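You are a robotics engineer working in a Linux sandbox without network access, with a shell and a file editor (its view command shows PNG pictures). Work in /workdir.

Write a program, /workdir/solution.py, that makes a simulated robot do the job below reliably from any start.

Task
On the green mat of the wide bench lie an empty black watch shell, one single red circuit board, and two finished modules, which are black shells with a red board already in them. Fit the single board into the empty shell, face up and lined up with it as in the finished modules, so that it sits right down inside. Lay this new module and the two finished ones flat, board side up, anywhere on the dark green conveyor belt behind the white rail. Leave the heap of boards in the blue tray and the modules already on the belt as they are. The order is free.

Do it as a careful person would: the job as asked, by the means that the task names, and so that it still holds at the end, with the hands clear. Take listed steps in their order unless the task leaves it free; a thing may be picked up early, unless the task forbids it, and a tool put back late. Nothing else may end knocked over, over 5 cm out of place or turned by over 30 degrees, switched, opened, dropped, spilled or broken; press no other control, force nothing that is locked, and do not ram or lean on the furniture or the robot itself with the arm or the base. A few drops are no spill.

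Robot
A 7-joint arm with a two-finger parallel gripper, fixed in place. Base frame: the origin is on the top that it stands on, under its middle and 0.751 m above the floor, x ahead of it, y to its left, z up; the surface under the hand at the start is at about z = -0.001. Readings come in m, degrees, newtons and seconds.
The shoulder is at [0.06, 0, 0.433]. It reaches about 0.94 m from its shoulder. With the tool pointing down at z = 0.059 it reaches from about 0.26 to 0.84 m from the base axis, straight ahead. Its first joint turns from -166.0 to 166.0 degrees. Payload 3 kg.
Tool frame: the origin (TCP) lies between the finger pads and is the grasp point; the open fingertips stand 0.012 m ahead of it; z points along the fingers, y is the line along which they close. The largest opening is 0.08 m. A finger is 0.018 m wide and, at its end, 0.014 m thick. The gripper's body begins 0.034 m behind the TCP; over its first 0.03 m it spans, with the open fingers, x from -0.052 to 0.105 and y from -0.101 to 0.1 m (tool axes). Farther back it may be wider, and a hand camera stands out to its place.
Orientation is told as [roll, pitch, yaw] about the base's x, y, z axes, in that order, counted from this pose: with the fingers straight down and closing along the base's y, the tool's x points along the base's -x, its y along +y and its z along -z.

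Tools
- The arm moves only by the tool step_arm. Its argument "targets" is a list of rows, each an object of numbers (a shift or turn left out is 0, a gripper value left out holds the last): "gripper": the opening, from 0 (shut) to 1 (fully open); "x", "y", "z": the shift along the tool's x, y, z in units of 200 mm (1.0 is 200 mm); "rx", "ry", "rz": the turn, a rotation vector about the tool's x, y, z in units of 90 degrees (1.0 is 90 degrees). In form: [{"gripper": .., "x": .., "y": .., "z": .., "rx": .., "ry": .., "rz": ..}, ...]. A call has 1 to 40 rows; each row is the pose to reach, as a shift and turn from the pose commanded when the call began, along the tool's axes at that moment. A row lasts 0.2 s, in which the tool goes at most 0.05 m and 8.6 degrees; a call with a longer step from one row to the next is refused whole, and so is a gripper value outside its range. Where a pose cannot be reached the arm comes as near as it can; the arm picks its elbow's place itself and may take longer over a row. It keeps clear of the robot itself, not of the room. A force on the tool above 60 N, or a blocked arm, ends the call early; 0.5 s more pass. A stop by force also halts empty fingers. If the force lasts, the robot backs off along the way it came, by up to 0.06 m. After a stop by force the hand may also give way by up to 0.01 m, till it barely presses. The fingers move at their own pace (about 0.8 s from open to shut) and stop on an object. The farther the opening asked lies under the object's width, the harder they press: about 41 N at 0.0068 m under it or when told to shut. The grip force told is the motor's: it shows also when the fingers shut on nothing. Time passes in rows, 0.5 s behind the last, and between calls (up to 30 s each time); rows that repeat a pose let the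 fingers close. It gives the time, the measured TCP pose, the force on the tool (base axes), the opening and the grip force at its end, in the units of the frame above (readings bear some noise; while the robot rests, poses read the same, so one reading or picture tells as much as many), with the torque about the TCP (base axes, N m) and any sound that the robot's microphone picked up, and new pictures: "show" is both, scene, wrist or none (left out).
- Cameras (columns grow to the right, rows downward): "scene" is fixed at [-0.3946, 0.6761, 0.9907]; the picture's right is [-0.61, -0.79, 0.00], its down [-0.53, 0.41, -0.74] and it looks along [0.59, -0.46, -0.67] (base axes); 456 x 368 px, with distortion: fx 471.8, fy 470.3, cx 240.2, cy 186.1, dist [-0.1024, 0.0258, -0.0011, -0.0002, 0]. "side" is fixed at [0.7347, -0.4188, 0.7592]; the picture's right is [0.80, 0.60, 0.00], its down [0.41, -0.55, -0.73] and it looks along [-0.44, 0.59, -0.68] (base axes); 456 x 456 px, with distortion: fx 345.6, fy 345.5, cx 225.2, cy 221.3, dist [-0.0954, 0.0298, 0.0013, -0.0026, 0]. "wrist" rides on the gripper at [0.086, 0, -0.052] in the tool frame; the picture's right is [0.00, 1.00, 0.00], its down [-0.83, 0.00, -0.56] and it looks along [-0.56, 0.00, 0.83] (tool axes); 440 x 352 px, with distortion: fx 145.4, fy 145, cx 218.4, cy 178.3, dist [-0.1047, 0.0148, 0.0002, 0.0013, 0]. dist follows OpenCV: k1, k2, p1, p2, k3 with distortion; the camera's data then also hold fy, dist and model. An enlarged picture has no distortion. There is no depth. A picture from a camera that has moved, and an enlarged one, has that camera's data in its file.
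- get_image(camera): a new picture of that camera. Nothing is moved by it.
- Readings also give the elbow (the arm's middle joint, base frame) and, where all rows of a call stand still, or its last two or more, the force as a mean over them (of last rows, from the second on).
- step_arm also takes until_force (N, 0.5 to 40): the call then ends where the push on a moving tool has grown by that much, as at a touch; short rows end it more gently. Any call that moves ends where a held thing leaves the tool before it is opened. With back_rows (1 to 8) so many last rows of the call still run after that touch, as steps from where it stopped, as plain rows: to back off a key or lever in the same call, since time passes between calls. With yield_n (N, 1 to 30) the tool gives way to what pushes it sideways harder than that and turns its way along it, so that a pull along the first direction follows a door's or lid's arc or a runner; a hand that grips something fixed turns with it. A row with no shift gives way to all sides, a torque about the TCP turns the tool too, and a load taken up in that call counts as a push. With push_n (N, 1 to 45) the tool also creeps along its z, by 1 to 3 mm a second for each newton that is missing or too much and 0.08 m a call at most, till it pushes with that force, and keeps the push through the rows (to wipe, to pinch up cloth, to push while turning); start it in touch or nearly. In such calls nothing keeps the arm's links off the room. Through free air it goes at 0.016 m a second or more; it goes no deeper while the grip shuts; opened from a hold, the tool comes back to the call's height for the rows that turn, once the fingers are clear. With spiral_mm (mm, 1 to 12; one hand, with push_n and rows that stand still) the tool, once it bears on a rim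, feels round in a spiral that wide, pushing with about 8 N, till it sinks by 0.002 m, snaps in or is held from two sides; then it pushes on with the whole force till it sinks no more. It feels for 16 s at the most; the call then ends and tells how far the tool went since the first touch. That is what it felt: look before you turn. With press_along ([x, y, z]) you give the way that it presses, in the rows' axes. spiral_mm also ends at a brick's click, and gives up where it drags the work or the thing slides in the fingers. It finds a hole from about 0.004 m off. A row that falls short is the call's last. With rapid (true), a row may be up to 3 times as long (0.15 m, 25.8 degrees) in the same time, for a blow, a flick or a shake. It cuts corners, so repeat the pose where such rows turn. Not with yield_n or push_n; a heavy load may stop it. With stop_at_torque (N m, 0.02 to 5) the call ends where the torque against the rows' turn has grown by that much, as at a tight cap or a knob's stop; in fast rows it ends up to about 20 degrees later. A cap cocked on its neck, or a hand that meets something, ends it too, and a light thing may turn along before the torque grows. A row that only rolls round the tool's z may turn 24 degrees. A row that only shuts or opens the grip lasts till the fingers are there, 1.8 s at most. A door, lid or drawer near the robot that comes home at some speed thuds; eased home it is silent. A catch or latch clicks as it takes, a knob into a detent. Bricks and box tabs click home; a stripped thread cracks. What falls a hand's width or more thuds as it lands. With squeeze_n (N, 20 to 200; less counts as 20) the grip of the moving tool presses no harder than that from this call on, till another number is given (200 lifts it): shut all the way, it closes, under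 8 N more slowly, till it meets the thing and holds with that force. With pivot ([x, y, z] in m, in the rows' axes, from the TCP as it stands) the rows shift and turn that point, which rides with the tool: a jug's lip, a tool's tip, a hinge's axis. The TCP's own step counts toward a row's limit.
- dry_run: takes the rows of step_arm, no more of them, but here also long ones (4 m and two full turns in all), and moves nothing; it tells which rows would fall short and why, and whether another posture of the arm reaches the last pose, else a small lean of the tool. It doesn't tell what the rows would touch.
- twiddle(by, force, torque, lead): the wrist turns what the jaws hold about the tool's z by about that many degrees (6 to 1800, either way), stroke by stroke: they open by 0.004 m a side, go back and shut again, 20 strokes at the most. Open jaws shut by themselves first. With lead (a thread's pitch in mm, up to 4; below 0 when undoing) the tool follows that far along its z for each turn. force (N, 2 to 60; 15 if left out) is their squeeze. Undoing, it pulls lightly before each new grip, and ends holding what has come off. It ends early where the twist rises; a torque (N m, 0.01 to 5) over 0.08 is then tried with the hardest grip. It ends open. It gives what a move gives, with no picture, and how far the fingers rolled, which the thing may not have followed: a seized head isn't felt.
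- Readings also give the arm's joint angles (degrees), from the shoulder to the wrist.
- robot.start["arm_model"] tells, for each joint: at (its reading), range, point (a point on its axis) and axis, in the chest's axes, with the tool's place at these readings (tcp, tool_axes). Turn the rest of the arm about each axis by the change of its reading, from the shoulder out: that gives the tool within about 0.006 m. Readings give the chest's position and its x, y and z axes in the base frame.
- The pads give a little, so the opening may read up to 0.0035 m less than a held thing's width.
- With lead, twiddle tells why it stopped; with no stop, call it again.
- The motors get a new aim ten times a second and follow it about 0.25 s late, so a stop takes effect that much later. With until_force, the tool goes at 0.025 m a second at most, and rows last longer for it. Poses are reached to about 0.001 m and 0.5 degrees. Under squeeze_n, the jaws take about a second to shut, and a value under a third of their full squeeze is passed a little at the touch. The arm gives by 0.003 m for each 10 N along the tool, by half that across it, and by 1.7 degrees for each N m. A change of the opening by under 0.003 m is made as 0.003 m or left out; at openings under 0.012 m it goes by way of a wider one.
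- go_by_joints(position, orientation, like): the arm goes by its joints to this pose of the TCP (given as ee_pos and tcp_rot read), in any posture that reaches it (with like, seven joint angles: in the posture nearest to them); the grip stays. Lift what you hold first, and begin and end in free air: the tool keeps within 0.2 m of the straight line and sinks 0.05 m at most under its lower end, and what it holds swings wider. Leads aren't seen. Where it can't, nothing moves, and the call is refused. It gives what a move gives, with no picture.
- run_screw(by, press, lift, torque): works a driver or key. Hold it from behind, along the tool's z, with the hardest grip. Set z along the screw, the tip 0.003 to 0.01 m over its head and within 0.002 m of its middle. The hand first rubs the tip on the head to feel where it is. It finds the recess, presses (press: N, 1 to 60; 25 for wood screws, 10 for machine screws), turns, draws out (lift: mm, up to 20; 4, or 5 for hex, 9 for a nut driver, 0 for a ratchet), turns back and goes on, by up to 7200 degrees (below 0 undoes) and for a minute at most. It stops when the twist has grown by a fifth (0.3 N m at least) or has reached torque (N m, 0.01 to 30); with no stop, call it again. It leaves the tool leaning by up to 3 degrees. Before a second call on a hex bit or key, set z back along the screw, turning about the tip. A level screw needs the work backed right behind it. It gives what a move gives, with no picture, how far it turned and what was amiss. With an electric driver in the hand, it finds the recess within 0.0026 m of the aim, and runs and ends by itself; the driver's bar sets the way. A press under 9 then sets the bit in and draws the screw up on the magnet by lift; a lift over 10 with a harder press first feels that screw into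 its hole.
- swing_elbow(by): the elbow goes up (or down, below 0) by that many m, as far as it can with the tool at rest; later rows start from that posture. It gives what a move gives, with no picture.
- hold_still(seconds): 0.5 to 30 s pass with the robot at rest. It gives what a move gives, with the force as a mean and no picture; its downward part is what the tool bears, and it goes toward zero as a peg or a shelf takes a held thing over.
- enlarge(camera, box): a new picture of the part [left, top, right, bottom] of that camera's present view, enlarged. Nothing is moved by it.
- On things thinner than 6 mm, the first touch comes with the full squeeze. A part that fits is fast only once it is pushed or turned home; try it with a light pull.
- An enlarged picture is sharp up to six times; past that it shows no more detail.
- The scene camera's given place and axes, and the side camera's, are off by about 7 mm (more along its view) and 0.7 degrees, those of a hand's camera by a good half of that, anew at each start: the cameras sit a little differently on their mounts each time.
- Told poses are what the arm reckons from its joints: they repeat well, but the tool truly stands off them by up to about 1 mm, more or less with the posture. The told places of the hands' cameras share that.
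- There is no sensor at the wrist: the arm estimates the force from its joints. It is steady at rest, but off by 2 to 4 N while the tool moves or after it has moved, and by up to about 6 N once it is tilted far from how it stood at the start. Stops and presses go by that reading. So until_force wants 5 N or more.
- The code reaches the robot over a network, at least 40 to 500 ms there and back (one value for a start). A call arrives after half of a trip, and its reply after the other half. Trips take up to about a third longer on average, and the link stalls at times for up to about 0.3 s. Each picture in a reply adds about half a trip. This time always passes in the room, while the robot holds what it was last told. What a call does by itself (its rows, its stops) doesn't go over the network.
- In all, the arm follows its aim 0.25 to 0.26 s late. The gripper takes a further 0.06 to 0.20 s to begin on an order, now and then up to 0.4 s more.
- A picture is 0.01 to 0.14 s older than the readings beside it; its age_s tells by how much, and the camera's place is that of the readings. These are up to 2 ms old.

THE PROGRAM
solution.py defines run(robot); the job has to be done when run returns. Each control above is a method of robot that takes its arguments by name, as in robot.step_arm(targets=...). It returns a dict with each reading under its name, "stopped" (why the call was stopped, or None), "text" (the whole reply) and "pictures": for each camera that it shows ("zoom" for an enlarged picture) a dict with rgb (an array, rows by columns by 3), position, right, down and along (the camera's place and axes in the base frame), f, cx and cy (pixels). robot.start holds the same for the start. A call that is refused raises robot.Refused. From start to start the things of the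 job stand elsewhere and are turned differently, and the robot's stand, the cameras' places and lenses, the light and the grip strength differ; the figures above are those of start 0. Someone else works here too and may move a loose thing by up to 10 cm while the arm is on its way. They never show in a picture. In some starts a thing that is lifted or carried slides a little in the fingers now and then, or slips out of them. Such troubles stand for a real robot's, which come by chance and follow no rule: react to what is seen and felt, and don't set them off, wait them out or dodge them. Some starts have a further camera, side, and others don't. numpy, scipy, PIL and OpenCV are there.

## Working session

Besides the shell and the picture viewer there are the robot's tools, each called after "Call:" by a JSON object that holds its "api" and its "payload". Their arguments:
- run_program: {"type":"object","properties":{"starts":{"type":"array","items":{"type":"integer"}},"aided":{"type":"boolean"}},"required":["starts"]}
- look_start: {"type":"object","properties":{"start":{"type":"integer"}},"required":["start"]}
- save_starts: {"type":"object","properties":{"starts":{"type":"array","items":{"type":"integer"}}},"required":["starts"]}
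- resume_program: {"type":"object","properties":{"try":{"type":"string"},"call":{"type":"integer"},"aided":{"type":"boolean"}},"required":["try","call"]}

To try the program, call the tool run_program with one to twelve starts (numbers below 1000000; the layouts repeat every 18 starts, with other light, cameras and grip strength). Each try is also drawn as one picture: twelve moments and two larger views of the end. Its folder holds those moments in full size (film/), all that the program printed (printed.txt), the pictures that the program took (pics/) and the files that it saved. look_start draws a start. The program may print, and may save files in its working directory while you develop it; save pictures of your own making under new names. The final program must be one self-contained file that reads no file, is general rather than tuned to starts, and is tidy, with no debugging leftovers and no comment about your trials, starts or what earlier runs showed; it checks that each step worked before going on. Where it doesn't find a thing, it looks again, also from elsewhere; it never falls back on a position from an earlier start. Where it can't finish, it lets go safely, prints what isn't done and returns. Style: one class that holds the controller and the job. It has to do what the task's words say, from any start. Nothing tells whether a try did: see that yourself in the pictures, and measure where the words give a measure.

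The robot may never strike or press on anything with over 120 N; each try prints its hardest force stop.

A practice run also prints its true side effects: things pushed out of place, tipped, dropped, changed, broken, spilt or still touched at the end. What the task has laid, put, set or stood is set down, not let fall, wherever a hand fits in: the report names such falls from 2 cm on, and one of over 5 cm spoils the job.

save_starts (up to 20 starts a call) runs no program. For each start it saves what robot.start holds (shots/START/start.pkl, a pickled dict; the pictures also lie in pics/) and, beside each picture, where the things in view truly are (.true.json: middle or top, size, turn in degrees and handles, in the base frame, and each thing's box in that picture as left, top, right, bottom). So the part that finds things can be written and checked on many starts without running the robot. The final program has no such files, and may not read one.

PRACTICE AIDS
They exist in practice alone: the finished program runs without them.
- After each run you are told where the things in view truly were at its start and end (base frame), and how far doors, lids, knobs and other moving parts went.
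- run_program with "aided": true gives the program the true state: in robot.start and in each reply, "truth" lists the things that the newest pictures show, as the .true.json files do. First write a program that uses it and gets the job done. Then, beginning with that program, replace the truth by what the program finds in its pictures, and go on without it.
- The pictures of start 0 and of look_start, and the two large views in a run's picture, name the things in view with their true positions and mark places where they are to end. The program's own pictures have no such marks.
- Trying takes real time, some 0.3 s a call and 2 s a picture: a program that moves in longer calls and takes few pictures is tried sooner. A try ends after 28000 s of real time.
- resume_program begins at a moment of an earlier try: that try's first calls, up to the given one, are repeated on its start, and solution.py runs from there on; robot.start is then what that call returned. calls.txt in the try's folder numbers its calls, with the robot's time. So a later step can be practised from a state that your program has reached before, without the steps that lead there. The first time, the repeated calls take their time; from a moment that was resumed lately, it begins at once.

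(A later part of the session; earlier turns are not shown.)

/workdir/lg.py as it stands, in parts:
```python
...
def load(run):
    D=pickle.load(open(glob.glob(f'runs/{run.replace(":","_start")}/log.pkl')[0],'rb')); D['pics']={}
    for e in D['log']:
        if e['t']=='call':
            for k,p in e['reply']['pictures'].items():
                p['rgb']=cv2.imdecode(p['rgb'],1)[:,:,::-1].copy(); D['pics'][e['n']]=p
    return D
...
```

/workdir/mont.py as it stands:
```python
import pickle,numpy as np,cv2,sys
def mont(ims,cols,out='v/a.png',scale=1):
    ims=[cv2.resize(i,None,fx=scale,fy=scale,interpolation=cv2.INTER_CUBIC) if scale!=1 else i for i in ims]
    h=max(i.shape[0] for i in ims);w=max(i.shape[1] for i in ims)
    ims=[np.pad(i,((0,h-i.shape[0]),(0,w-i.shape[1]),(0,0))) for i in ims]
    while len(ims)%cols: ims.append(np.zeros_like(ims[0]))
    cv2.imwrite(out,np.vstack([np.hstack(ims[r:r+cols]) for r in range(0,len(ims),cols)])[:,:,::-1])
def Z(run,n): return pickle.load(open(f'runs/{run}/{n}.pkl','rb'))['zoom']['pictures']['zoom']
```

Call:
{"api": "run_program", "payload": {"starts": [112,113,114,115,116,117,118,119,120,121,122,123]}}

```text
start 112: the program ran to its end; ended at 263 s after 168 calls; force stops 0; side effects: none; picture: runs/034_start112/film.png
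truly, at the start (base frame, m): wet-glued red circuit board middle [0.432, 0.206, 0.003], turned -39.0 degrees; work shell top [0.364, 0.382, 0.003], turned 65.0 degrees; black watch shell middle [0.364, 0.382, 0.003], turned 65.0 degrees; green conveyor belt middle [0.624, 0.548, -0.04], turned -39.0 degrees; wet-glued watch module middle [0.288, 0.291, 0.003], turned -53.0 degrees; cured watch module middle [0.305, 0.003, 0.003], turned -27.0 degrees; heaped red circuit board middle [0.085, 0.403, 0.088], turned 124.0 degrees; heaped red circuit board middle [0.098, 0.396, 0.084], turned 19.0 degrees; heaped red circuit board middle [0.045, 0.426, 0.091], turned -171.0 degrees; heaped red circuit board middle [0.117, 0.443, 0.073], turned 65.0 degrees; heaped red circuit board middle [0.061, 0.406, 0.077], turned 167.0 degrees; heaped red circuit board middle [0.136, 0.494, 0.09], turned 93.0 degrees; heaped red circuit board middle [0.079, 0.463, 0.081], turned -63.0 degrees; heaped red circuit board middle [0.094, 0.495, 0.08], turned -175.0 degrees; heaped red circuit board middle [0.119, 0.446, 0.062], turned 120.0 degrees; heaped red circuit board middle [0.052, 0.382, 0.078], turned -131.0 degrees
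truly, at the end (base frame, m): wet-glued red circuit board middle [0.616, 0.391, 0.002], turned -39.0 degrees; work shell top [0.601, 0.394, -0.001], turned -40.0 degrees; black watch shell middle [0.601, 0.394, -0.001], turned -40.0 degrees; green conveyor belt middle [0.624, 0.548, -0.04], turned -39.0 degrees; wet-glued watch module middle [0.524, 0.458, -0.001], turned -39.0 degrees; cured watch module middle [0.469, 0.516, -0.001], turned 141.0 degrees; black watch module middle [0.553, 0.425, 0.409], turned -46.0 degrees; fitted red circuit board middle [0.567, 0.422, 0.409], turned -46.0 degrees; black watch module middle [0.53, 0.455, 0.405], turned 42.0 degrees; fitted red circuit board middle [0.602, 0.366, 0.407], turned -51.0 degrees; red circuit board middle [0.526, 0.465, 0.428], turned 165.0 degrees; black watch module middle [0.599, 0.381, 0.405], turned -51.0 degrees; red circuit board middle [0.569, 0.422, 0.432], turned 111.0 degrees; fitted red circuit board middle [0.534, 0.468, 0.416], turned 42.0 degrees; black watch module middle [0.576, 0.45, 0.412], turned -43.0 degrees; fitted red circuit board middle [0.585, 0.437, 0.411], turned -43.0 degrees
truly, parts that move: slide table of the press slides from 0 (shut) to 75 (open) mm: 0 at the start, 0 to 0 on the way, 0 at the end; ram of the press slides from 0 (shut) to 41 (open) mm: 0 at the start, 0 to 0 on the way, 0 at the end; press lever turns from 0 (shut) to 88 (open) degrees: -0 at the start, -0 to -0 on the way, -0 at the end

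start 113: the program ran to its end; ended at 320 s after 193 calls; force stops 0; side effects: none; picture: runs/034_start113/film.png
truly, at the start (base frame, m): wet-glued red circuit board middle [0.524, -0.047, 0.002], turned -136.0 degrees; work shell top [0.753, -0.036, 0.002], turned 60.0 degrees; black watch shell middle [0.753, -0.036, 0.002], turned 60.0 degrees; green conveyor belt middle [0.837, -0.283, -0.041], turned -136.0 degrees; wet-glued watch module middle [0.628, 0.085, 0.002], turned -150.0 degrees; cured watch module middle [0.341, 0.106, 0.002], turned -124.0 degrees; heaped red circuit board middle [0.706, 0.317, 0.065], turned -154.0 degrees; heaped red circuit board middle [0.726, 0.332, 0.076], turned -85.0 degrees; heaped red circuit board middle [0.718, 0.326, 0.076], turned -77.0 degrees; heaped red circuit board middle [0.699, 0.331, 0.049], turned -145.0 degrees; heaped red circuit board middle [0.708, 0.356, 0.07], turned -122.0 degrees; heaped red circuit board middle [0.757, 0.259, 0.083], turned -79.0 degrees; heaped red circuit board middle [0.75, 0.306, 0.077], turned 131.0 degrees; heaped red circuit board middle [0.766, 0.271, 0.087], turned 26.0 degrees; heaped red circuit board middle [0.729, 0.347, 0.06], turned 11.0 degrees; heaped red circuit board middle [0.709, 0.346, 0.047], turned 160.0 degrees
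truly, at the end (base frame, m): wet-glued red circuit board middle [0.763, -0.174, 0.001], turned 43.0 degrees; work shell top [0.758, -0.188, -0.002], turned 43.0 degrees; black watch shell middle [0.758, -0.188, -0.002], turned 43.0 degrees; green conveyor belt middle [0.837, -0.283, -0.041], turned -136.0 degrees; wet-glued watch module middle [0.719, -0.247, -0.002], turned 132.0 degrees; cured watch module middle [0.643, -0.283, -0.002], turned -47.0 degrees; fitted red circuit board middle [0.66, -0.237, 0.406], turned -149.0 degrees; black watch module middle [0.676, -0.236, 0.404], turned -149.0 degrees; fitted red circuit board middle [0.692, -0.266, 0.411], turned -178.0 degrees; black watch module middle [0.705, -0.258, 0.41], turned -178.0 degrees; black watch module middle [0.67, -0.281, 0.422], turned -118.0 degrees; light blue tray middle [0.863, -0.094, 0.421], turned -148.0 degrees; black watch module middle [0.674, -0.292, 0.413], turned -105.0 degrees; small light blue tray middle [0.878, -0.108, 0.428], turned -146.0 degrees; black watch module middle [0.663, -0.308, 0.404], turned -58.0 degrees; fitted red circuit board middle [0.664, -0.324, 0.411], turned -58.0 degrees
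truly, parts that move: press lever turns from 0 (shut) to 88 (open) degrees: -0 at the start, -0 to -0 on the way, -0 at the end; slide table of the press slides from 0 (shut) to 75 (open) mm: 0 at the start, 0 to 0 on the way, 0 at the end; ram of the press slides from 0 (shut) to 41 (open) mm: 0 at the start, 0 to 0 on the way, 0 at the end

start 114: the program ran to its end; ended at 290 s after 199 calls; force stops 0; side effects: none; picture: runs/034_start114/film.png
truly, at the start (base frame, m): wet-glued red circuit board middle [0.413, 0.34, 0.003], turned -88.0 degrees; work shell top [0.524, 0.515, 0.003], turned -52.0 degrees; black watch shell middle [0.524, 0.515, 0.004], turned -52.0 degrees; green conveyor belt middle [0.797, 0.414, -0.04], turned -88.0 degrees; wet-glued watch module middle [0.385, 0.505, 0.004], turned -102.0 degrees; cured watch module middle [0.176, 0.305, 0.004], turned -76.0 degrees; bonded red circuit board middle [0.186, 0.294, 0.006], turned -76.0 degrees; heaped red circuit board middle [0.264, 0.718, 0.066], turned -106.0 degrees; heaped red circuit board middle [0.249, 0.722, 0.051], turned -97.0 degrees; heaped red circuit board middle [0.237, 0.745, 0.072], turned -74.0 degrees; heaped red circuit board middle [0.266, 0.742, 0.077], turned -37.0 degrees; heaped red circuit board middle [0.265, 0.733, 0.077], turned -29.0 degrees; heaped red circuit board middle [0.244, 0.74, 0.049], turned -152.0 degrees; heaped red circuit board middle [0.257, 0.755, 0.062], turned 59.0 degrees; heaped red circuit board middle [0.272, 0.743, 0.053], turned 26.0 degrees; heaped red circuit board middle [0.301, 0.744, 0.078], turned 179.0 degrees
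truly, at the end (base frame, m): wet-glued red circuit board middle [0.665, 0.42, 0.002], turned 90.0 degrees; work shell top [0.672, 0.407, -0.001], turned 92.0 degrees; black watch shell middle [0.672, 0.407, 0.0], turned 92.0 degrees; green conveyor belt middle [0.797, 0.414, -0.04], turned -88.0 degrees; wet-glued watch module middle [0.691, 0.327, 0.0], turned -180.0 degrees; cured watch module middle [0.693, 0.267, 0.0], turned -180.0 degrees; black watch module middle [0.658, 0.39, 0.41], turned -96.0 degrees; fitted red circuit board middle [0.665, 0.377, 0.41], turned -96.0 degrees; black watch module middle [0.666, 0.426, 0.406], turned -7.0 degrees; red circuit board middle [0.671, 0.436, 0.429], turned 115.0 degrees; fitted red circuit board middle [0.645, 0.314, 0.408], turned -101.0 degrees; black watch module middle [0.655, 0.326, 0.406], turned -101.0 degrees; red circuit board middle [0.667, 0.375, 0.433], turned 62.0 degrees; fitted red circuit board middle [0.688, 0.373, 0.411], turned -93.0 degrees; black watch module middle [0.694, 0.396, 0.426], turned -46.0 degrees; fitted red circuit board middle [0.686, 0.351, 0.426], turned 85.0 degrees
truly, parts that move: press lever turns from 0 (shut) to 88 (open) degrees: -0 at the start, -0 to -0 on the way, -0 at the end; slide table of the press slides from 0 (shut) to 75 (open) mm: 0 at the start, 0 to 0 on the way, 0 at the end; ram of the press slides from 0 (shut) to 41 (open) mm: 0 at the start, 0 to 0 on the way, 0 at the end

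start 115: the program ran to its end; ended at 299 s after 190 calls; force stops 0; side effects: none; picture: runs/034_start115/film.png
truly, at the start (base frame, m): wet-glued red circuit board middle [0.43, 0.289, -0.001], turned -91.0 degrees; work shell top [0.527, 0.459, -0.001], turned 31.0 degrees; black watch shell middle [0.527, 0.459, 0.0], turned 31.0 degrees; green conveyor belt middle [0.817, 0.347, -0.044], turned -91.0 degrees; wet-glued watch module middle [0.409, 0.455, 0.0], turned -105.0 degrees; cured watch module middle [0.192, 0.265, 0.0], turned -79.0 degrees; bonded red circuit board middle [0.202, 0.253, 0.002], turned -79.0 degrees; heaped red circuit board middle [0.298, 0.673, 0.062], turned -109.0 degrees; heaped red circuit board middle [0.283, 0.678, 0.047], turned -99.0 degrees; wet-glued red circuit board middle [0.413, 0.441, 0.002], turned -105.0 degrees; heaped red circuit board middle [0.301, 0.697, 0.073], turned -39.0 degrees; heaped red circuit board middle [0.3, 0.689, 0.073], turned -31.0 degrees; heaped red circuit board middle [0.272, 0.702, 0.067], turned -76.0 degrees; heaped red circuit board middle [0.279, 0.696, 0.045], turned -154.0 degrees; heaped red circuit board middle [0.375, 0.669, 0.08], turned -34.0 degrees; heaped red circuit board middle [0.292, 0.71, 0.058], turned 56.0 degrees
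truly, at the end (base frame, m): wet-glued red circuit board middle [0.689, 0.374, -0.002], turned 90.0 degrees; work shell top [0.696, 0.361, -0.005], turned 89.0 degrees; black watch shell middle [0.696, 0.361, -0.004], turned 89.0 degrees; green conveyor belt middle [0.817, 0.347, -0.044], turned -91.0 degrees; wet-glued watch module middle [0.695, 0.262, -0.004], turned 89.0 degrees; cured watch module middle [0.71, 0.192, -0.004], turned 179.0 degrees; black watch module middle [0.677, 0.328, 0.405], turned -98.0 degrees; fitted red circuit board middle [0.661, 0.253, 0.403], turned -103.0 degrees; red circuit board middle [0.692, 0.374, 0.424], turned 112.0 degrees; black watch module middle [0.671, 0.264, 0.401], turned -103.0 degrees; red circuit board middle [0.685, 0.313, 0.428], turned 59.0 degrees; fitted red circuit board middle [0.704, 0.254, 0.408], turned -133.0 degrees; black watch module middle [0.708, 0.275, 0.416], turned 83.0 degrees; black watch module middle [0.707, 0.269, 0.407], turned -133.0 degrees; light blue tray middle [0.701, 0.497, 0.419], turned -103.0 degrees; black watch module middle [0.699, 0.229, 0.42], turned -73.0 degrees
truly, parts that move: press lever turns from 0 (shut) to 88 (open) degrees: -0 at the start, -0 to -0 on the way, -0 at the end; lid of the hard case turns from 0 (shut) to 150 (open) degrees: -0 at the start, -0 to -0 on the way, -0 at the end; slide table of the press slides from 0 (shut) to 75 (open) mm: 0 at the start, 0 to 0 on the way, 0 at the end; ram of the press slides from 0 (shut) to 41 (open) mm: 0 at the start, 0 to 0 on the way, 0 at the end

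start 116: the program ran to its end; ended at 313 s after 175 calls; force stops 0; side effects: none; picture: runs/034_start116/film.png
truly, at the start (base frame, m): wet-glued red circuit board middle [0.453, 0.146, -0.005], turned -46.0 degrees; work shell top [0.439, 0.315, -0.005], turned -123.0 degrees; black watch shell middle [0.439, 0.315, -0.004], turned -123.0 degrees; green conveyor belt middle [0.69, 0.459, -0.048], turned -46.0 degrees; wet-glued watch module middle [0.322, 0.25, -0.004], turned -60.0 degrees; cured watch module middle [0.3, -0.038, -0.004], turned -34.0 degrees; wet-glued red circuit board middle [0.335, 0.242, -0.002], turned -60.0 degrees; black watch module middle [0.584, 0.38, 0.398], turned 35.0 degrees; black watch module middle [0.603, 0.347, 0.401], turned -54.0 degrees; heaped red circuit board middle [0.148, 0.379, 0.076], turned 11.0 degrees; heaped red circuit board middle [0.206, 0.45, 0.062], turned -103.0 degrees; heaped red circuit board middle [0.173, 0.423, 0.065], turned 57.0 degrees; fitted red circuit board middle [0.616, 0.342, 0.402], turned -54.0 degrees; heaped red circuit board middle [0.136, 0.388, 0.08], turned 116.0 degrees; heaped red circuit board middle [0.278, 0.504, 0.06], turned -7.0 degrees; heaped red circuit board middle [0.178, 0.436, 0.058], turned 52.0 degrees
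truly, at the end (base frame, m): wet-glued red circuit board middle [0.554, 0.404, -0.006], turned 133.0 degrees; work shell top [0.569, 0.399, -0.009], turned 134.0 degrees; black watch shell middle [0.569, 0.399, -0.008], turned 134.0 degrees; green conveyor belt middle [0.69, 0.459, -0.048], turned -46.0 degrees; wet-glued watch module middle [0.629, 0.32, -0.008], turned -46.0 degrees; cured watch module middle [0.506, 0.466, -0.008], turned 134.0 degrees; black watch module middle [0.603, 0.347, 0.401], turned -54.0 degrees; black watch module middle [0.584, 0.38, 0.398], turned 35.0 degrees; red circuit board middle [0.581, 0.39, 0.42], turned 157.0 degrees; fitted red circuit board middle [0.616, 0.342, 0.402], turned -54.0 degrees; fitted red circuit board middle [0.643, 0.282, 0.399], turned -59.0 degrees; black watch module middle [0.643, 0.297, 0.397], turned -59.0 degrees; fitted red circuit board middle [0.589, 0.392, 0.408], turned 35.0 degrees; red circuit board middle [0.618, 0.342, 0.424], turned 103.0 degrees; light blue tray middle [0.501, 0.484, 0.415], turned -58.0 degrees; black watch module middle [0.629, 0.368, 0.404], turned -51.0 degrees
truly, parts that move: slide table of the press slides from 0 (shut) to 75 (open) mm: 0 at the start, 0 to 0 on the way, 0 at the end; ram of the press slides from 0 (shut) to 41 (open) mm: 0 at the start, 0 to 0 on the way, 0 at the end; press lever turns from 0 (shut) to 88 (open) degrees: -0 at the start, -0 to -0 on the way, -0 at the end

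start 117: the program ran to its end; ended at 514 s after 326 calls; force stops 0; side effects: none; picture: runs/034_start117/film.png
truly, at the start (base frame, m): wet-glued red circuit board middle [0.311, -0.396, -0.003], turned 179.0 degrees; work shell top [0.469, -0.512, -0.003], turned 163.0 degrees; black watch shell middle [0.469, -0.512, -0.003], turned 163.0 degrees; green conveyor belt middle [0.365, -0.785, -0.046], turned 179.0 degrees; wet-glued watch module middle [0.478, -0.378, -0.003], turned 165.0 degrees; cured watch module middle [0.29, -0.158, -0.003], turned -169.0 degrees; heaped red circuit board middle [0.702, -0.254, 0.044], turned 170.0 degrees; heaped red circuit board middle [0.726, -0.243, 0.065], turned -167.0 degrees; heaped red circuit board middle [0.697, -0.269, 0.06], turned 161.0 degrees; heaped red circuit board middle [0.72, -0.25, 0.042], turned 115.0 degrees; heaped red circuit board middle [0.721, -0.272, 0.071], turned -130.0 degrees; heaped red circuit board middle [0.712, -0.271, 0.07], turned -122.0 degrees; heaped red circuit board middle [0.734, -0.264, 0.055], turned -34.0 degrees; heaped red circuit board middle [0.779, -0.243, 0.05], turned 84.0 degrees; heaped red circuit board middle [0.722, -0.279, 0.046], turned -67.0 degrees; heaped red circuit board middle [0.742, -0.264, 0.045], turned -88.0 degrees
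truly, at the end (base frame, m): wet-glued red circuit board middle [0.389, -0.659, -0.005], turned -1.0 degrees; work shell top [0.375, -0.666, -0.007], turned -1.0 degrees; black watch shell middle [0.375, -0.666, -0.007], turned -1.0 degrees; green conveyor belt middle [0.365, -0.785, -0.046], turned 179.0 degrees; wet-glued watch module middle [0.276, -0.658, -0.007], turned -2.0 degrees; cured watch module middle [0.205, -0.672, -0.007], turned 88.0 degrees; black watch module middle [0.347, -0.644, 0.403], turned 171.0 degrees; fitted red circuit board middle [0.334, -0.65, 0.403], turned 171.0 degrees; fitted red circuit board middle [0.272, -0.627, 0.401], turned 166.0 degrees; black watch module middle [0.384, -0.655, 0.399], turned -100.0 degrees; black watch module middle [0.284, -0.638, 0.399], turned 166.0 degrees; red circuit board middle [0.393, -0.66, 0.422], turned 22.0 degrees; red circuit board middle [0.333, -0.652, 0.426], turned -32.0 degrees; fitted red circuit board middle [0.388, -0.667, 0.41], turned -100.0 degrees; black watch module middle [0.344, -0.678, 0.406], turned 174.0 degrees; fitted red circuit board middle [0.329, -0.673, 0.404], turned 174.0 degrees
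truly, parts that move: press lever turns from 0 (shut) to 88 (open) degrees: -0 at the start, -0 to -0 on the way, -0 at the end; slide table of the press slides from 0 (shut) to 75 (open) mm: 0 at the start, 0 to 0 on the way, 0 at the end; ram of the press slides from 0 (shut) to 41 (open) mm: 0 at the start, 0 to 0 on the way, 0 at the end
Trouble: the part is not in the hand as it should be.
Trouble: the module is not seen lying flat on the belt.
Trouble: the module is not seen lying flat on the belt.

start 118: the program ran to its end; ended at 300 s after 189 calls; force stops 0; side effects: none; picture: runs/034_start118/film.png
truly, at the start (base frame, m): wet-glued red circuit board middle [0.414, 0.325, 0.001], turned -91.0 degrees; work shell top [0.533, 0.427, 0.001], turned -105.0 degrees; black watch shell middle [0.533, 0.427, 0.002], turned -105.0 degrees; green conveyor belt middle [0.802, 0.382, -0.042], turned -91.0 degrees; wet-glued watch module middle [0.394, 0.491, 0.002], turned -105.0 degrees; cured watch module middle [0.176, 0.301, 0.002], turned -79.0 degrees; bonded red circuit board middle [0.186, 0.29, 0.004], turned -79.0 degrees; wet-glued red circuit board middle [0.398, 0.477, 0.004], turned -105.0 degrees; heaped red circuit board middle [0.283, 0.71, 0.064], turned -109.0 degrees; heaped red circuit board middle [0.268, 0.714, 0.049], turned -99.0 degrees; heaped red circuit board middle [0.286, 0.734, 0.075], turned -39.0 degrees; heaped red circuit board middle [0.285, 0.725, 0.075], turned -31.0 degrees; ram of the press middle [0.201, 0.101, 0.153], slid to 0.0 (shut 0.0, open 0.041); heaped red circuit board middle [0.257, 0.738, 0.069], turned -76.0 degrees; heaped red circuit board middle [0.36, 0.705, 0.082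], turned -34.0 degrees; heaped red circuit board middle [0.358, 0.72, 0.086], turned 71.0 degrees
truly, at the end (base frame, m): wet-glued red circuit board middle [0.675, 0.389, 0.0], turned 88.0 degrees; work shell top [0.682, 0.376, -0.003], turned 88.0 degrees; black watch shell middle [0.682, 0.376, -0.002], turned 88.0 degrees; green conveyor belt middle [0.802, 0.382, -0.042], turned -91.0 degrees; wet-glued watch module middle [0.697, 0.295, -0.002], turned 178.0 degrees; cured watch module middle [0.669, 0.226, -0.002], turned -2.0 degrees; black watch module middle [0.662, 0.363, 0.407], turned -98.0 degrees; fitted red circuit board middle [0.645, 0.288, 0.405], turned -103.0 degrees; black watch module middle [0.656, 0.3, 0.403], turned -103.0 degrees; black watch module middle [0.672, 0.4, 0.404], turned -10.0 degrees; red circuit board middle [0.677, 0.409, 0.426], turned 112.0 degrees; red circuit board middle [0.67, 0.349, 0.43], turned 59.0 degrees; black watch module middle [0.695, 0.36, 0.41], turned -95.0 degrees; fitted red circuit board middle [0.688, 0.29, 0.41], turned -133.0 degrees; black watch module middle [0.698, 0.368, 0.423], turned -48.0 degrees; black watch module middle [0.691, 0.305, 0.409], turned -133.0 degrees
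truly, parts that move: ram of the press slides from 0 (shut) to 41 (open) mm: 0 at the start, 0 to 0 on the way, 0 at the end; press lever turns from 0 (shut) to 88 (open) degrees: -0 at the start, -0 to -0 on the way, -0 at the end; lid of the hard case turns from 0 (shut) to 150 (open) degrees: -0 at the start, -0 to -0 on the way, -0 at the end; slide table of the press slides from 0 (shut) to 75 (open) mm: 0 at the start, 0 to 0 on the way, 0 at the end

start 119: the program ran to its end; ended at 275 s after 193 calls; force stops 0; side effects: none; picture: runs/034_start119/film.png
truly, at the start (base frame, m): wet-glued red circuit board middle [0.53, -0.055, 0.0], turned -131.0 degrees; work shell top [0.74, 0.014, -0.001], turned 95.0 degrees; black watch shell middle [0.74, 0.014, 0.0], turned 95.0 degrees; green conveyor belt middle [0.862, -0.264, -0.044], turned -131.0 degrees; wet-glued watch module middle [0.622, 0.085, 0.0], turned -145.0 degrees; cured watch module middle [0.334, 0.081, 0.0], turned -119.0 degrees; press lever middle [0.227, -0.139, 0.257], turned to -0.0 degrees (shut 0.0, open 88.0); ram of the press middle [0.223, -0.088, 0.151], slid to 0.0 (shut 0.0, open 0.041); black phone middle [0.631, -0.371, 0.402], turned 45.0 degrees; black hard case middle [0.547, -0.456, 0.402], turned -166.0 degrees; fitted red circuit board middle [0.682, -0.233, 0.404], turned -144.0 degrees; lid of the hard case middle [0.548, -0.456, 0.414], turned to -0.0 degrees (shut 0.0, open 150.0); black door fob middle [0.545, -0.466, 0.42], turned -156.0 degrees; black watch module middle [0.697, -0.231, 0.402], turned -144.0 degrees; black watch module middle [0.69, -0.304, 0.402], turned -53.0 degrees; fitted red circuit board middle [0.683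, -0.286, 0.422], turned -113.0 degrees
truly, at the end (base frame, m): wet-glued red circuit board middle [0.811, -0.145, -0.002], turned 138.0 degrees; work shell top [0.826, -0.148, -0.005], turned 139.0 degrees; black watch shell middle [0.826, -0.148, -0.004], turned 139.0 degrees; green conveyor belt middle [0.862, -0.264, -0.044], turned -131.0 degrees; wet-glued watch module middle [0.78, -0.2, -0.004], turned 138.0 degrees; cured watch module middle [0.7, -0.264, -0.004], turned 48.0 degrees; black watch module middle [0.743, -0.187, 0.406], turned -139.0 degrees; fitted red circuit board middle [0.74, -0.201, 0.406], turned -139.0 degrees; red circuit board middle [0.784, -0.161, 0.425], turned 72.0 degrees; fitted red circuit board middle [0.682, -0.233, 0.404], turned -144.0 degrees; black watch module middle [0.697, -0.231, 0.402], turned -144.0 degrees; red circuit board middle [0.74, -0.203, 0.429], turned 18.0 degrees; black watch module middle [0.774, -0.207, 0.422], turned -89.0 degrees; fitted red circuit board middle [0.737, -0.234, 0.422], turned 42.0 degrees; fitted red circuit board middle [0.716, -0.26, 0.409], turned -173.0 degrees; black watch module middle [0.733, -0.247, 0.417], turned 42.0 degrees
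truly, parts that move: press lever turns from 0 (shut) to 88 (open) degrees: -0 at the start, -0 to -0 on the way, -0 at the end; ram of the press slides from 0 (shut) to 41 (open) mm: 0 at the start, 0 to 0 on the way, 0 at the end; lid of the hard case turns from 0 (shut) to 150 (open) degrees: -0 at the start, -0 to -0 on the way, -0 at the end; slide table of the press slides from 0 (shut) to 75 (open) mm: 0 at the start, 0 to 0 on the way, 0 at the end

start 120: the program ran to its end; ended at 348 s after 195 calls; force stops 0; side effects: none; picture: runs/034_start120/film.png
truly, at the start (base frame, m): wet-glued red circuit board middle [0.452, -0.391, 0.0], turned -83.0 degrees; work shell top [0.54, -0.242, 0.0], turned 63.0 degrees; black watch shell middle [0.54, -0.242, 0.0], turned 63.0 degrees; green conveyor belt middle [0.829, -0.285, -0.043], turned -83.0 degrees; wet-glued watch module middle [0.41, -0.229, 0.0], turned -97.0 degrees; cured watch module middle [0.219, -0.445, 0.0], turned -71.0 degrees; ram of the press middle [0.27, -0.64, 0.152], slid to 0.0 (shut 0.0, open 0.041); bonded red circuit board middle [0.23, -0.455, 0.003], turned -71.0 degrees; press lever middle [0.311, -0.672, 0.258], turned to -0.0 degrees (shut 0.0, open 88.0); slide table of the press middle [0.257, -0.642, 0.019], slid to 0.0 (shut 0.0, open 0.075); wet-glued red circuit board middle [0.416, -0.243, 0.003], turned -97.0 degrees
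truly, at the end (base frame, m): wet-glued red circuit board middle [0.694, -0.278, -0.001], turned 97.0 degrees; work shell top [0.703, -0.29, -0.004], turned 96.0 degrees; black watch shell middle [0.703, -0.29, -0.004], turned 96.0 degrees; green conveyor belt middle [0.829, -0.285, -0.043], turned -83.0 degrees; wet-glued watch module middle [0.678, -0.171, -0.004], turned -83.0 degrees; cured watch module middle [0.666, -0.071, -0.004], turned -83.0 degrees; black watch module middle [0.693, -0.321, 0.406], turned -91.0 degrees; fitted red circuit board middle [0.701, -0.333, 0.406], turned -91.0 degrees; fitted red circuit board middle [0.686, -0.398, 0.404], turned -96.0 degrees; black watch module middle [0.698, -0.284, 0.402], turned -2.0 degrees; black watch module middle [0.695, -0.385, 0.402], turned -96.0 degrees; red circuit board middle [0.701, -0.274, 0.425], turned 120.0 degrees; red circuit board middle [0.702, -0.335, 0.429], turned 66.0 degrees; fitted red circuit board middle [0.709, -0.277, 0.413], turned -2.0 degrees; black watch module middle [0.726, -0.32, 0.409], turned -88.0 degrees; fitted red circuit board middle [0.723, -0.335, 0.408], turned -88.0 degrees
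truly, parts that move: ram of the press slides from 0 (shut) to 41 (open) mm: 0 at the start, 0 to 0 on the way, 0 at the end; press lever turns from 0 (shut) to 88 (open) degrees: -0 at the start, -0 to -0 on the way, -0 at the end; slide table of the press slides from 0 (shut) to 75 (open) mm: 0 at the start, 0 to 0 on the way, 0 at the end
Trouble: a part slipped out of the fingers.

start 121: the program ran to its end; ended at 260 s after 184 calls; force stops 0; side effects: none; picture: runs/034_start121/film.png
truly, at the start (base frame, m): wet-glued red circuit board middle [0.506, -0.039, -0.002], turned -132.0 degrees; work shell top [0.673, 0.001, -0.002], turned 137.0 degrees; black watch shell middle [0.673, 0.001, -0.001], turned 137.0 degrees; green conveyor belt middle [0.837, -0.25, -0.045], turned -132.0 degrees; wet-glued watch module middle [0.6, 0.1, -0.001], turned -146.0 degrees; cured watch module middle [0.311, 0.099, -0.001], turned -120.0 degrees; wet-glued red circuit board middle [0.593, 0.087, 0.001], turned -146.0 degrees; heaped red circuit board middle [0.715, 0.284, 0.079], turned -75.0 degrees; heaped red circuit board middle [0.723, 0.296, 0.083], turned 30.0 degrees; heaped red circuit board middle [0.761, 0.262, 0.069], turned -29.0 degrees; heaped red circuit board middle [0.79, 0.231, 0.065], turned 171.0 degrees; heaped red circuit board middle [0.774, 0.259, 0.061], turned -33.0 degrees; heaped red circuit board middle [0.764, 0.26, 0.057], turned 26.0 degrees; bonded red circuit board middle [0.311, 0.084, 0.001], turned -120.0 degrees; heaped red circuit board middle [0.66, 0.338, 0.061], turned -150.0 degrees; heaped red circuit board middle [0.811, 0.24, 0.086], turned 0.0 degrees
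truly, at the end (base frame, m): wet-glued red circuit board middle [0.788, -0.126, -0.003], turned 137.0 degrees; work shell top [0.802, -0.129, -0.006], turned 136.0 degrees; black watch shell middle [0.802, -0.129, -0.005], turned 136.0 degrees; green conveyor belt middle [0.837, -0.25, -0.045], turned -132.0 degrees; wet-glued watch module middle [0.753, -0.184, -0.005], turned 139.0 degrees; cured watch module middle [0.674, -0.248, -0.005], turned 48.0 degrees; black watch module middle [0.719, -0.172, 0.404], turned -139.0 degrees; fitted red circuit board middle [0.715, -0.186, 0.405], turned -139.0 degrees; fitted red circuit board middle [0.657, -0.218, 0.402], turned -144.0 degrees; black watch module middle [0.75, -0.151, 0.401], turned -51.0 degrees; red circuit board middle [0.76, -0.147, 0.423], turned 71.0 degrees; black watch module middle [0.673, -0.216, 0.401], turned -144.0 degrees; red circuit board middle [0.715, -0.188, 0.428], turned 18.0 degrees; fitted red circuit board middle [0.763, -0.155, 0.411], turned -51.0 degrees; black watch module middle [0.742, -0.196, 0.408], turned -136.0 degrees; fitted red circuit board middle [0.729, -0.204, 0.406], turned -136.0 degrees
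truly, parts that move: press lever turns from 0 (shut) to 88 (open) degrees: -0 at the start, -0 to -0 on the way, -0 at the end; slide table of the press slides from 0 (shut) to 75 (open) mm: 0 at the start, 0 to 0 on the way, 0 at the end; ram of the press slides from 0 (shut) to 41 (open) mm: 0 at the start, 0 to 0 on the way, 0 at the end

start 122: the program ran to its end; ended at 296 s after 184 calls; force stops 0; side effects: none; picture: runs/034_start122/film.png
truly, at the start (base frame, m): wet-glued red circuit board middle [0.538, -0.052, 0.001], turned -135.0 degrees; work shell top [0.736, -0.011, 0.001], turned 102.0 degrees; black watch shell middle [0.736, -0.011, 0.001], turned 102.0 degrees; green conveyor belt middle [0.856, -0.282, -0.042], turned -135.0 degrees; wet-glued watch module middle [0.64, 0.081, 0.001], turned -149.0 degrees; cured watch module middle [0.351, 0.097, 0.001], turned -123.0 degrees; fitted red circuit board middle [0.678, -0.24, 0.405], turned -148.0 degrees; black watch module middle [0.693, -0.239, 0.403], turned -148.0 degrees; black watch module middle [0.742, -0.198, 0.407], turned -142.0 degrees; fitted red circuit board middle [0.738, -0.211, 0.407], turned -142.0 degrees; black watch module middle [0.775, -0.178, 0.403], turned -54.0 degrees; press lever middle [0.23, -0.116, 0.258], turned to -0.0 degrees (shut 0.0, open 88.0); red circuit board middle [0.785, -0.175, 0.426], turned 68.0 degrees; red circuit board middle [0.737, -0.214, 0.43], turned 15.0 degrees; fitted red circuit board middle [0.787, -0.184, 0.414], turned -54.0 degrees; wet-glued red circuit board middle [0.632, 0.068, 0.003], turned -149.0 degrees
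truly, at the end (base frame, m): wet-glued red circuit board middle [0.789, -0.178, -0.001], turned 135.0 degrees; work shell top [0.804, -0.182, -0.003], turned 134.0 degrees; black watch shell middle [0.804, -0.182, -0.003], turned 134.0 degrees; green conveyor belt middle [0.856, -0.282, -0.042], turned -135.0 degrees; wet-glued watch module middle [0.753, -0.231, -0.003], turned 134.0 degrees; cured watch module middle [0.671, -0.291, -0.003], turned 44.0 degrees; black watch module middle [0.742, -0.198, 0.407], turned -142.0 degrees; fitted red circuit board middle [0.738, -0.211, 0.407], turned -142.0 degrees; black watch module middle [0.775, -0.178, 0.403], turned -54.0 degrees; fitted red circuit board middle [0.678, -0.24, 0.405], turned -148.0 degrees; red circuit board middle [0.785, -0.175, 0.426], turned 68.0 degrees; black watch module middle [0.693, -0.239, 0.403], turned -148.0 degrees; red circuit board middle [0.737, -0.214, 0.43], turned 15.0 degrees; fitted red circuit board middle [0.787, -0.184, 0.414], turned -54.0 degrees; black watch module middle [0.764, -0.223, 0.41], turned -140.0 degrees; black watch module middle [0.772, -0.22, 0.423], turned -93.0 degrees
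truly, parts that move: press lever turns from 0 (shut) to 88 (open) degrees: -0 at the start, -0 to -0 on the way, -0 at the end; ram of the press slides from 0 (shut) to 41 (open) mm: 0 at the start, 0 to 0 on the way, 0 at the end; lid of the hard case turns from 0 (shut) to 150 (open) degrees: -0 at the start, -0 to -0 on the way, -0 at the end; slide table of the press slides from 0 (shut) to 75 (open) mm: 0 at the start, 0 to 0 on the way, 0 at the end

start 123: the program ran to its end; ended at 266 s after 186 calls; force stops 0; side effects: none; picture: runs/034_start123/film.png
truly, at the start (base frame, m): wet-glued red circuit board middle [0.414, 0.311, -0.001], turned -91.0 degrees; work shell top [0.526, 0.434, -0.001], turned -156.0 degrees; black watch shell middle [0.526, 0.434, -0.001], turned -156.0 degrees; green conveyor belt middle [0.802, 0.368, -0.044], turned -91.0 degrees; wet-glued watch module middle [0.394, 0.478, -0.001], turned -105.0 degrees; cured watch module middle [0.176, 0.288, -0.001], turned -79.0 degrees; black hard case middle [0.686, 0.017, 0.402], turned -126.0 degrees; lid of the hard case middle [0.686, 0.017, 0.413], turned to -0.0 degrees (shut 0.0, open 150.0); press lever middle [0.237, 0.051, 0.257], turned to -0.0 degrees (shut 0.0, open 88.0); black door fob middle [0.691, 0.008, 0.42], turned -116.0 degrees; black phone middle [0.695, 0.136, 0.401], turned -95.0 degrees; fitted red circuit board middle [0.644, 0.274, 0.403], turned -103.0 degrees; black watch module middle [0.697, 0.225, 0.401], turned -12.0 degrees; fitted red circuit board middle [0.679, 0.235, 0.421], turned -73.0 degrees; fitted red circuit board middle [0.709, 0.215, 0.408], turned -12.0 degrees; ram of the press middle [0.2, 0.088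, 0.151], slid to 0.0 (shut 0.0, open 0.041)
truly, at the end (base frame, m): wet-glued red circuit board middle [0.678, 0.359, -0.002], turned 177.0 degrees; work shell top [0.691, 0.366, -0.005], turned 177.0 degrees; black watch shell middle [0.691, 0.366, -0.005], turned 177.0 degrees; green conveyor belt middle [0.802, 0.368, -0.044], turned -91.0 degrees; wet-glued watch module middle [0.695, 0.456, -0.005], turned 177.0 degrees; cured watch module middle [0.672, 0.266, -0.005], turned 87.0 degrees; black watch module middle [0.661, 0.349, 0.405], turned -98.0 degrees; fitted red circuit board middle [0.668, 0.336, 0.405], turned -98.0 degrees; fitted red circuit board middle [0.644, 0.274, 0.403], turned -103.0 degrees; black watch module middle [0.655, 0.286, 0.401], turned -103.0 degrees; black watch module middle [0.671, 0.386, 0.401], turned -10.0 degrees; red circuit board middle [0.676, 0.395, 0.424], turned 112.0 degrees; red circuit board middle [0.669, 0.335, 0.428], turned 59.0 degrees; fitted red circuit board middle [0.684, 0.391, 0.412], turned -10.0 degrees; black watch module middle [0.695, 0.346, 0.408], turned -96.0 degrees; black watch module middle [0.698, 0.354, 0.421], turned -49.0 degrees
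truly, parts that move: lid of the hard case turns from 0 (shut) to 150 (open) degrees: -0 at the start, -0 to -0 on the way, -0 at the end; press lever turns from 0 (shut) to 88 (open) degrees: -0 at the start, -0 to -0 on the way, -0 at the end; ram of the press slides from 0 (shut) to 41 (open) mm: 0 at the start, 0 to 0 on the way, 0 at the end; slide table of the press slides from 0 (shut) to 75 (open) mm: 0 at the start, 0 to 0 on the way, 0 at the end; probe clamp of the tester turns from 0 (shut) to 105 (open) degrees: 93.2 at the start, 93.2 to 93.2 on the way, 93.2 at the end
```

```bash
cd /workdir && cat > zs.py <<'E'
import sys,glob,json,cv2,numpy as np
from mont import mont
d='runs/'+sys.argv[1].replace(':','_start'); a,b=map(int,sys.argv[2:4])
calls=[l.split() for l in open(d+'/calls.txt') if l[0].isdigit()]
zs=sorted(glob.glob(d+'/pics/*_zoom.png')); ims=[]
for c,f in zip([c for c in calls if c[3]=='enlarge'],zs):
    if a<=int(c[0])<=b:
        j=json.load(open(f[:-3]+'json'))
        im=cv2.resize(cv2.imread(f)[:,:,::-1],(220,176),interpolation=cv2.INTER_AREA).copy()
        cv2.putText(im,'%s f%s'%(c[0],f[-12:-9]),(3,13),0,.45,(255,255,0),1); cv2.putText(im,'%.0f %.0f %.0f'%tuple(1000*np.array(j['position'])),(3,28),0,.4,(255,255,0),1); ims.append(im)
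mont(ims,7)
E
python zs.py 034:117 40 330
```

```text
(no output)
```

View /workdir/v/a.png

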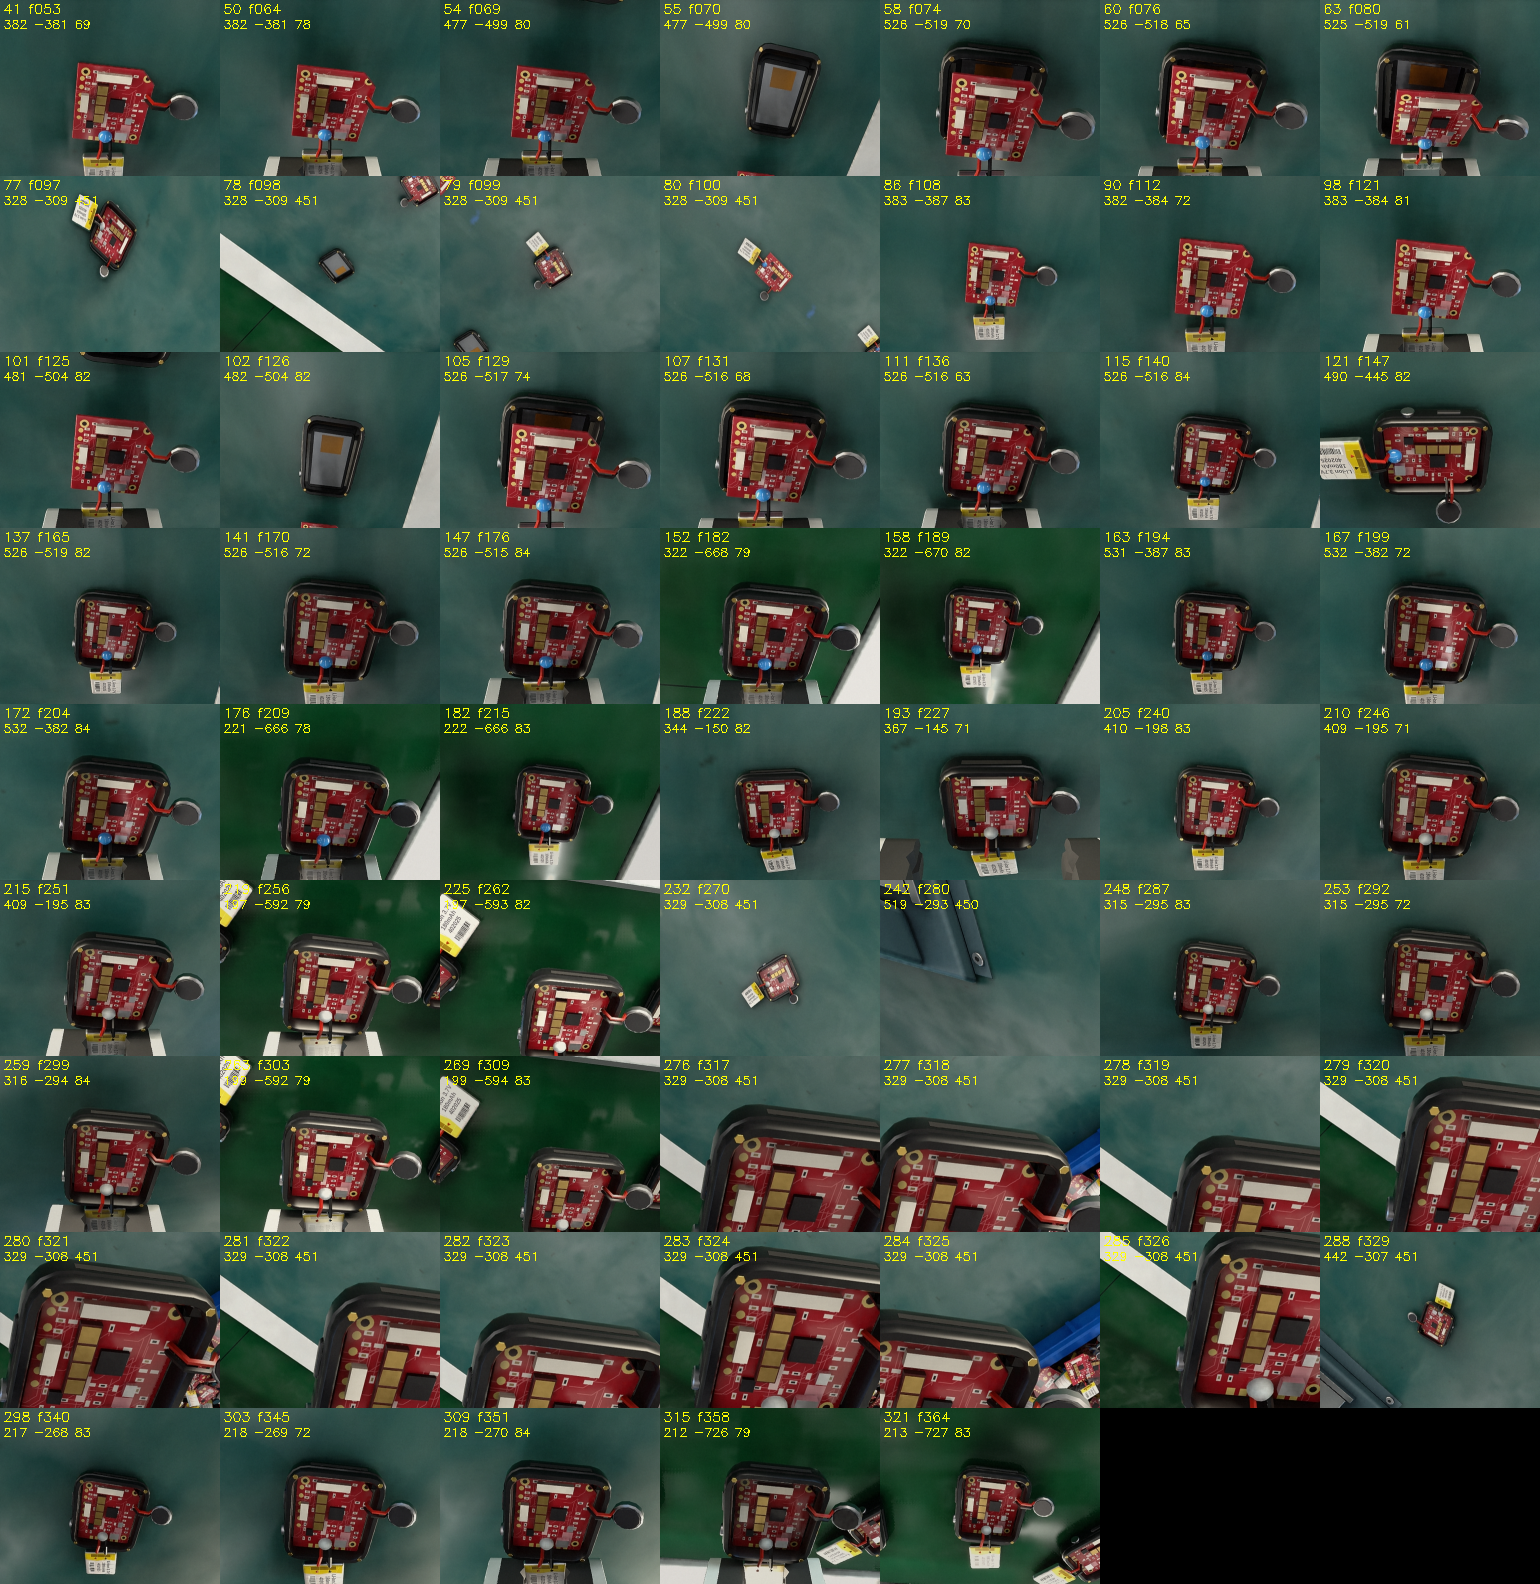

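```bash
cd /workdir && sed -n '215,233p;263,290p' runs/034_start117/calls.txt | tr '\n' ';'; ls runs/034_start117/pics/*wrist.png; python - <<'E'
import cv2,glob
from mont import mont
ims=[]
for n in (256,262,269,303,309,316,328,279,364):
    f=glob.glob(f'runs/034_start117/pics/{n}_*.png')
    if not f: print('no',n); continue
    im=cv2.imread(f[0])[:,:,::-1].copy(); cv2.putText(im,str(n),(4,20),0,.7,(255,255,0),2); ims.append(im)
mont(ims,3)
E
```

```text
215 337.4 s enlarge;216 339.0 s step_arm;217 343.6 s step_arm;218 348.0 s step_arm;219 348.3 s enlarge;220 349.7 s step_arm;221 352.5 s step_arm;222 353.9 s step_arm;223 355.2 s step_arm;224 356.4 s step_arm;225 356.7 s enlarge;226 358.4 s step_arm;227 360.6 s step_arm;228 362.9 s step_arm;229 366.0 s step_arm;230 367.2 s step_arm;231 367.4 s get_image;232 367.9 s enlarge;233 371.4 s step_arm;263 418.4 s enlarge;264 419.8 s step_arm;265 423.0 s step_arm;266 424.4 s step_arm;267 425.8 s step_arm;268 427.1 s step_arm;269 427.4 s enlarge;270 429.3 s step_arm;271 431.5 s step_arm;272 433.7 s step_arm;273 436.7 s step_arm;274 437.8 s step_arm;275 438.2 s get_image;276 438.6 s enlarge;277 439.3 s enlarge;278 439.9 s enlarge;279 440.7 s enlarge;280 441.4 s enlarge;281 442.1 s enlarge;282 442.8 s enlarge;283 443.5 s enlarge;284 444.2 s enlarge;285 444.9 s enlarge;286 448.5 s step_arm;287 448.8 s get_image;288 449.2 s enlarge;289 452.8 s step_arm;290 453.8 s go_by_joints;runs/034_start117/pics/000_wrist.png
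runs/034_start117/pics/005_wrist.png
runs/034_start117/pics/012_wrist.png
runs/034_start117/pics/016_wrist.png
runs/034_start117/pics/019_wrist.png
runs/034_start117/pics/096_wrist.png
runs/034_start117/pics/269_wrist.png
runs/034_start117/pics/272_wrist.png
runs/034_start117/pics/275_wrist.png
runs/034_start117/pics/277_wrist.png
runs/034_start117/pics/279_wrist.png
runs/034_start117/pics/316_wrist.png
runs/034_start117/pics/328_wrist.png
runs/034_start117/pics/370_wrist.png
```

View /workdir/v/a.png

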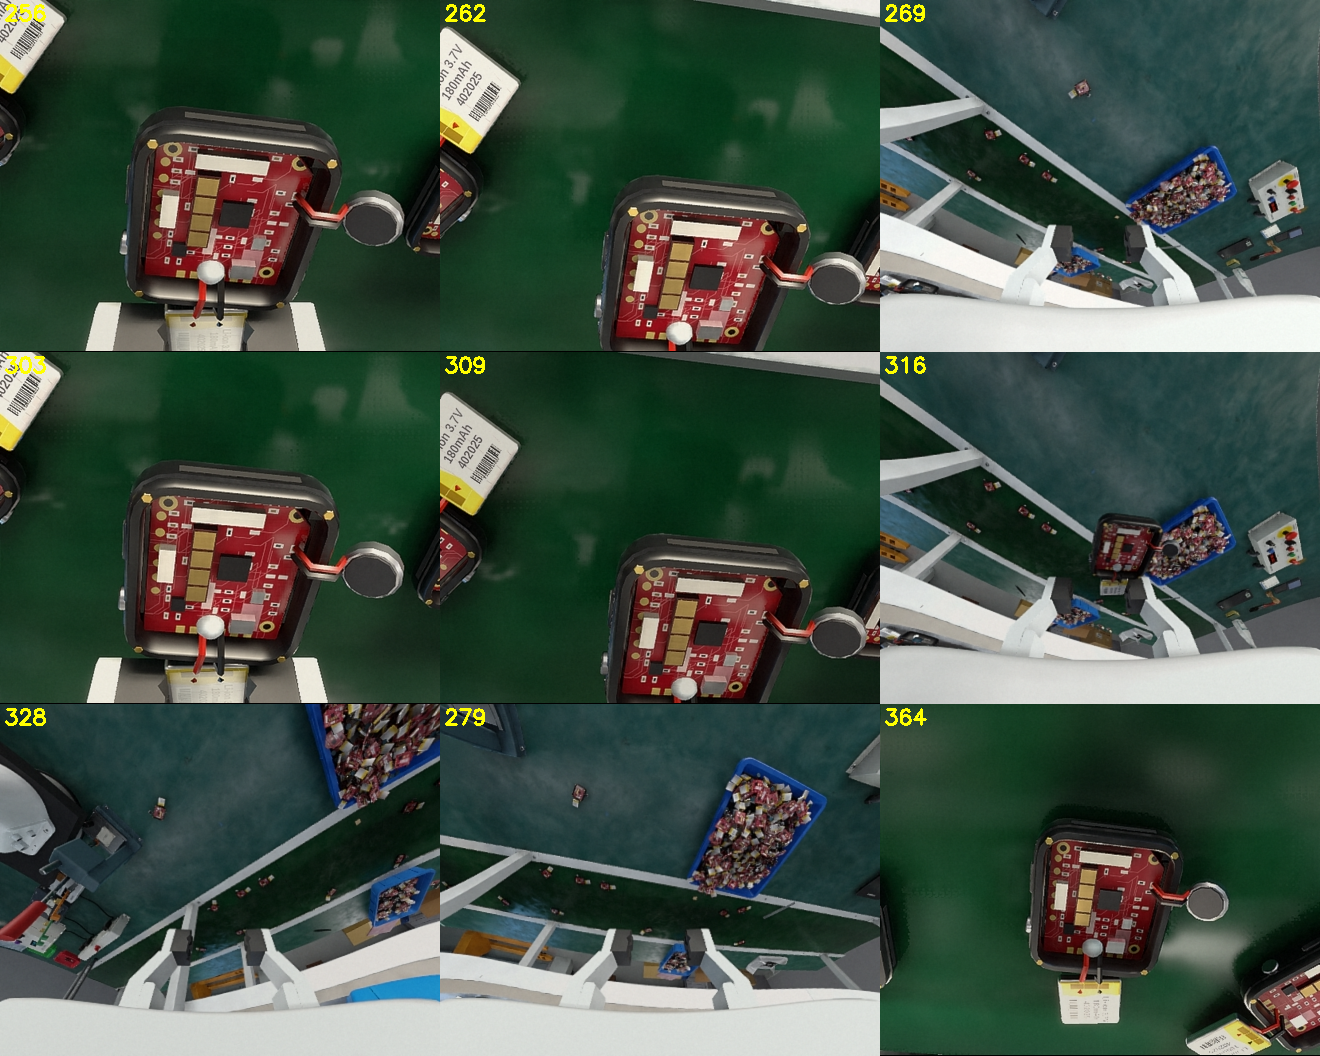

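```bash
cd /workdir && cp solution.py final_034.py; cat > x1.py <<'E'

def run(robot):
    def show(tag, r):
        T=[t for t in r.get('truth',[]) if t['name'] in('cured watch module','bonded red circuit board')]
        print(tag, r.get('ee_pos'), r.get('tcp_rot'), r.get('opening'), r.get('finger_force'), r.get('wrist_force'), r.get('heard'), r.get('stopped'), [(t['centre'],t['yaw'],t['tilt']) for t in T])
    def peek(tag):
        show(tag, robot.enlarge(camera='wrist', box=[160,190,280,286]))
    print(robot.start['text']); print(list(robot.start['pictures']))
    peek('held')
    show('open', robot.step_arm(targets=[{'gripper':0.026/0.08}]*2, squeeze_n=25)); peek('')
    show('rise', robot.step_arm(targets=[{'z':-0.07},{'z':-0.14}])); peek('')
    show('open', robot.step_arm(targets=[{'gripper':0.04/0.08}]*2, squeeze_n=25)); peek('')
    robot.enlarge(camera='wrist', box=[210,205,290,269])
    for k in range(4):
        show('wait', robot.hold_still(seconds=8)); peek('')
    robot.enlarge(camera='wrist', box=[210,205,290,269])
E
cat clean.py x1.py > solution.py
```

```text
(no output)
```

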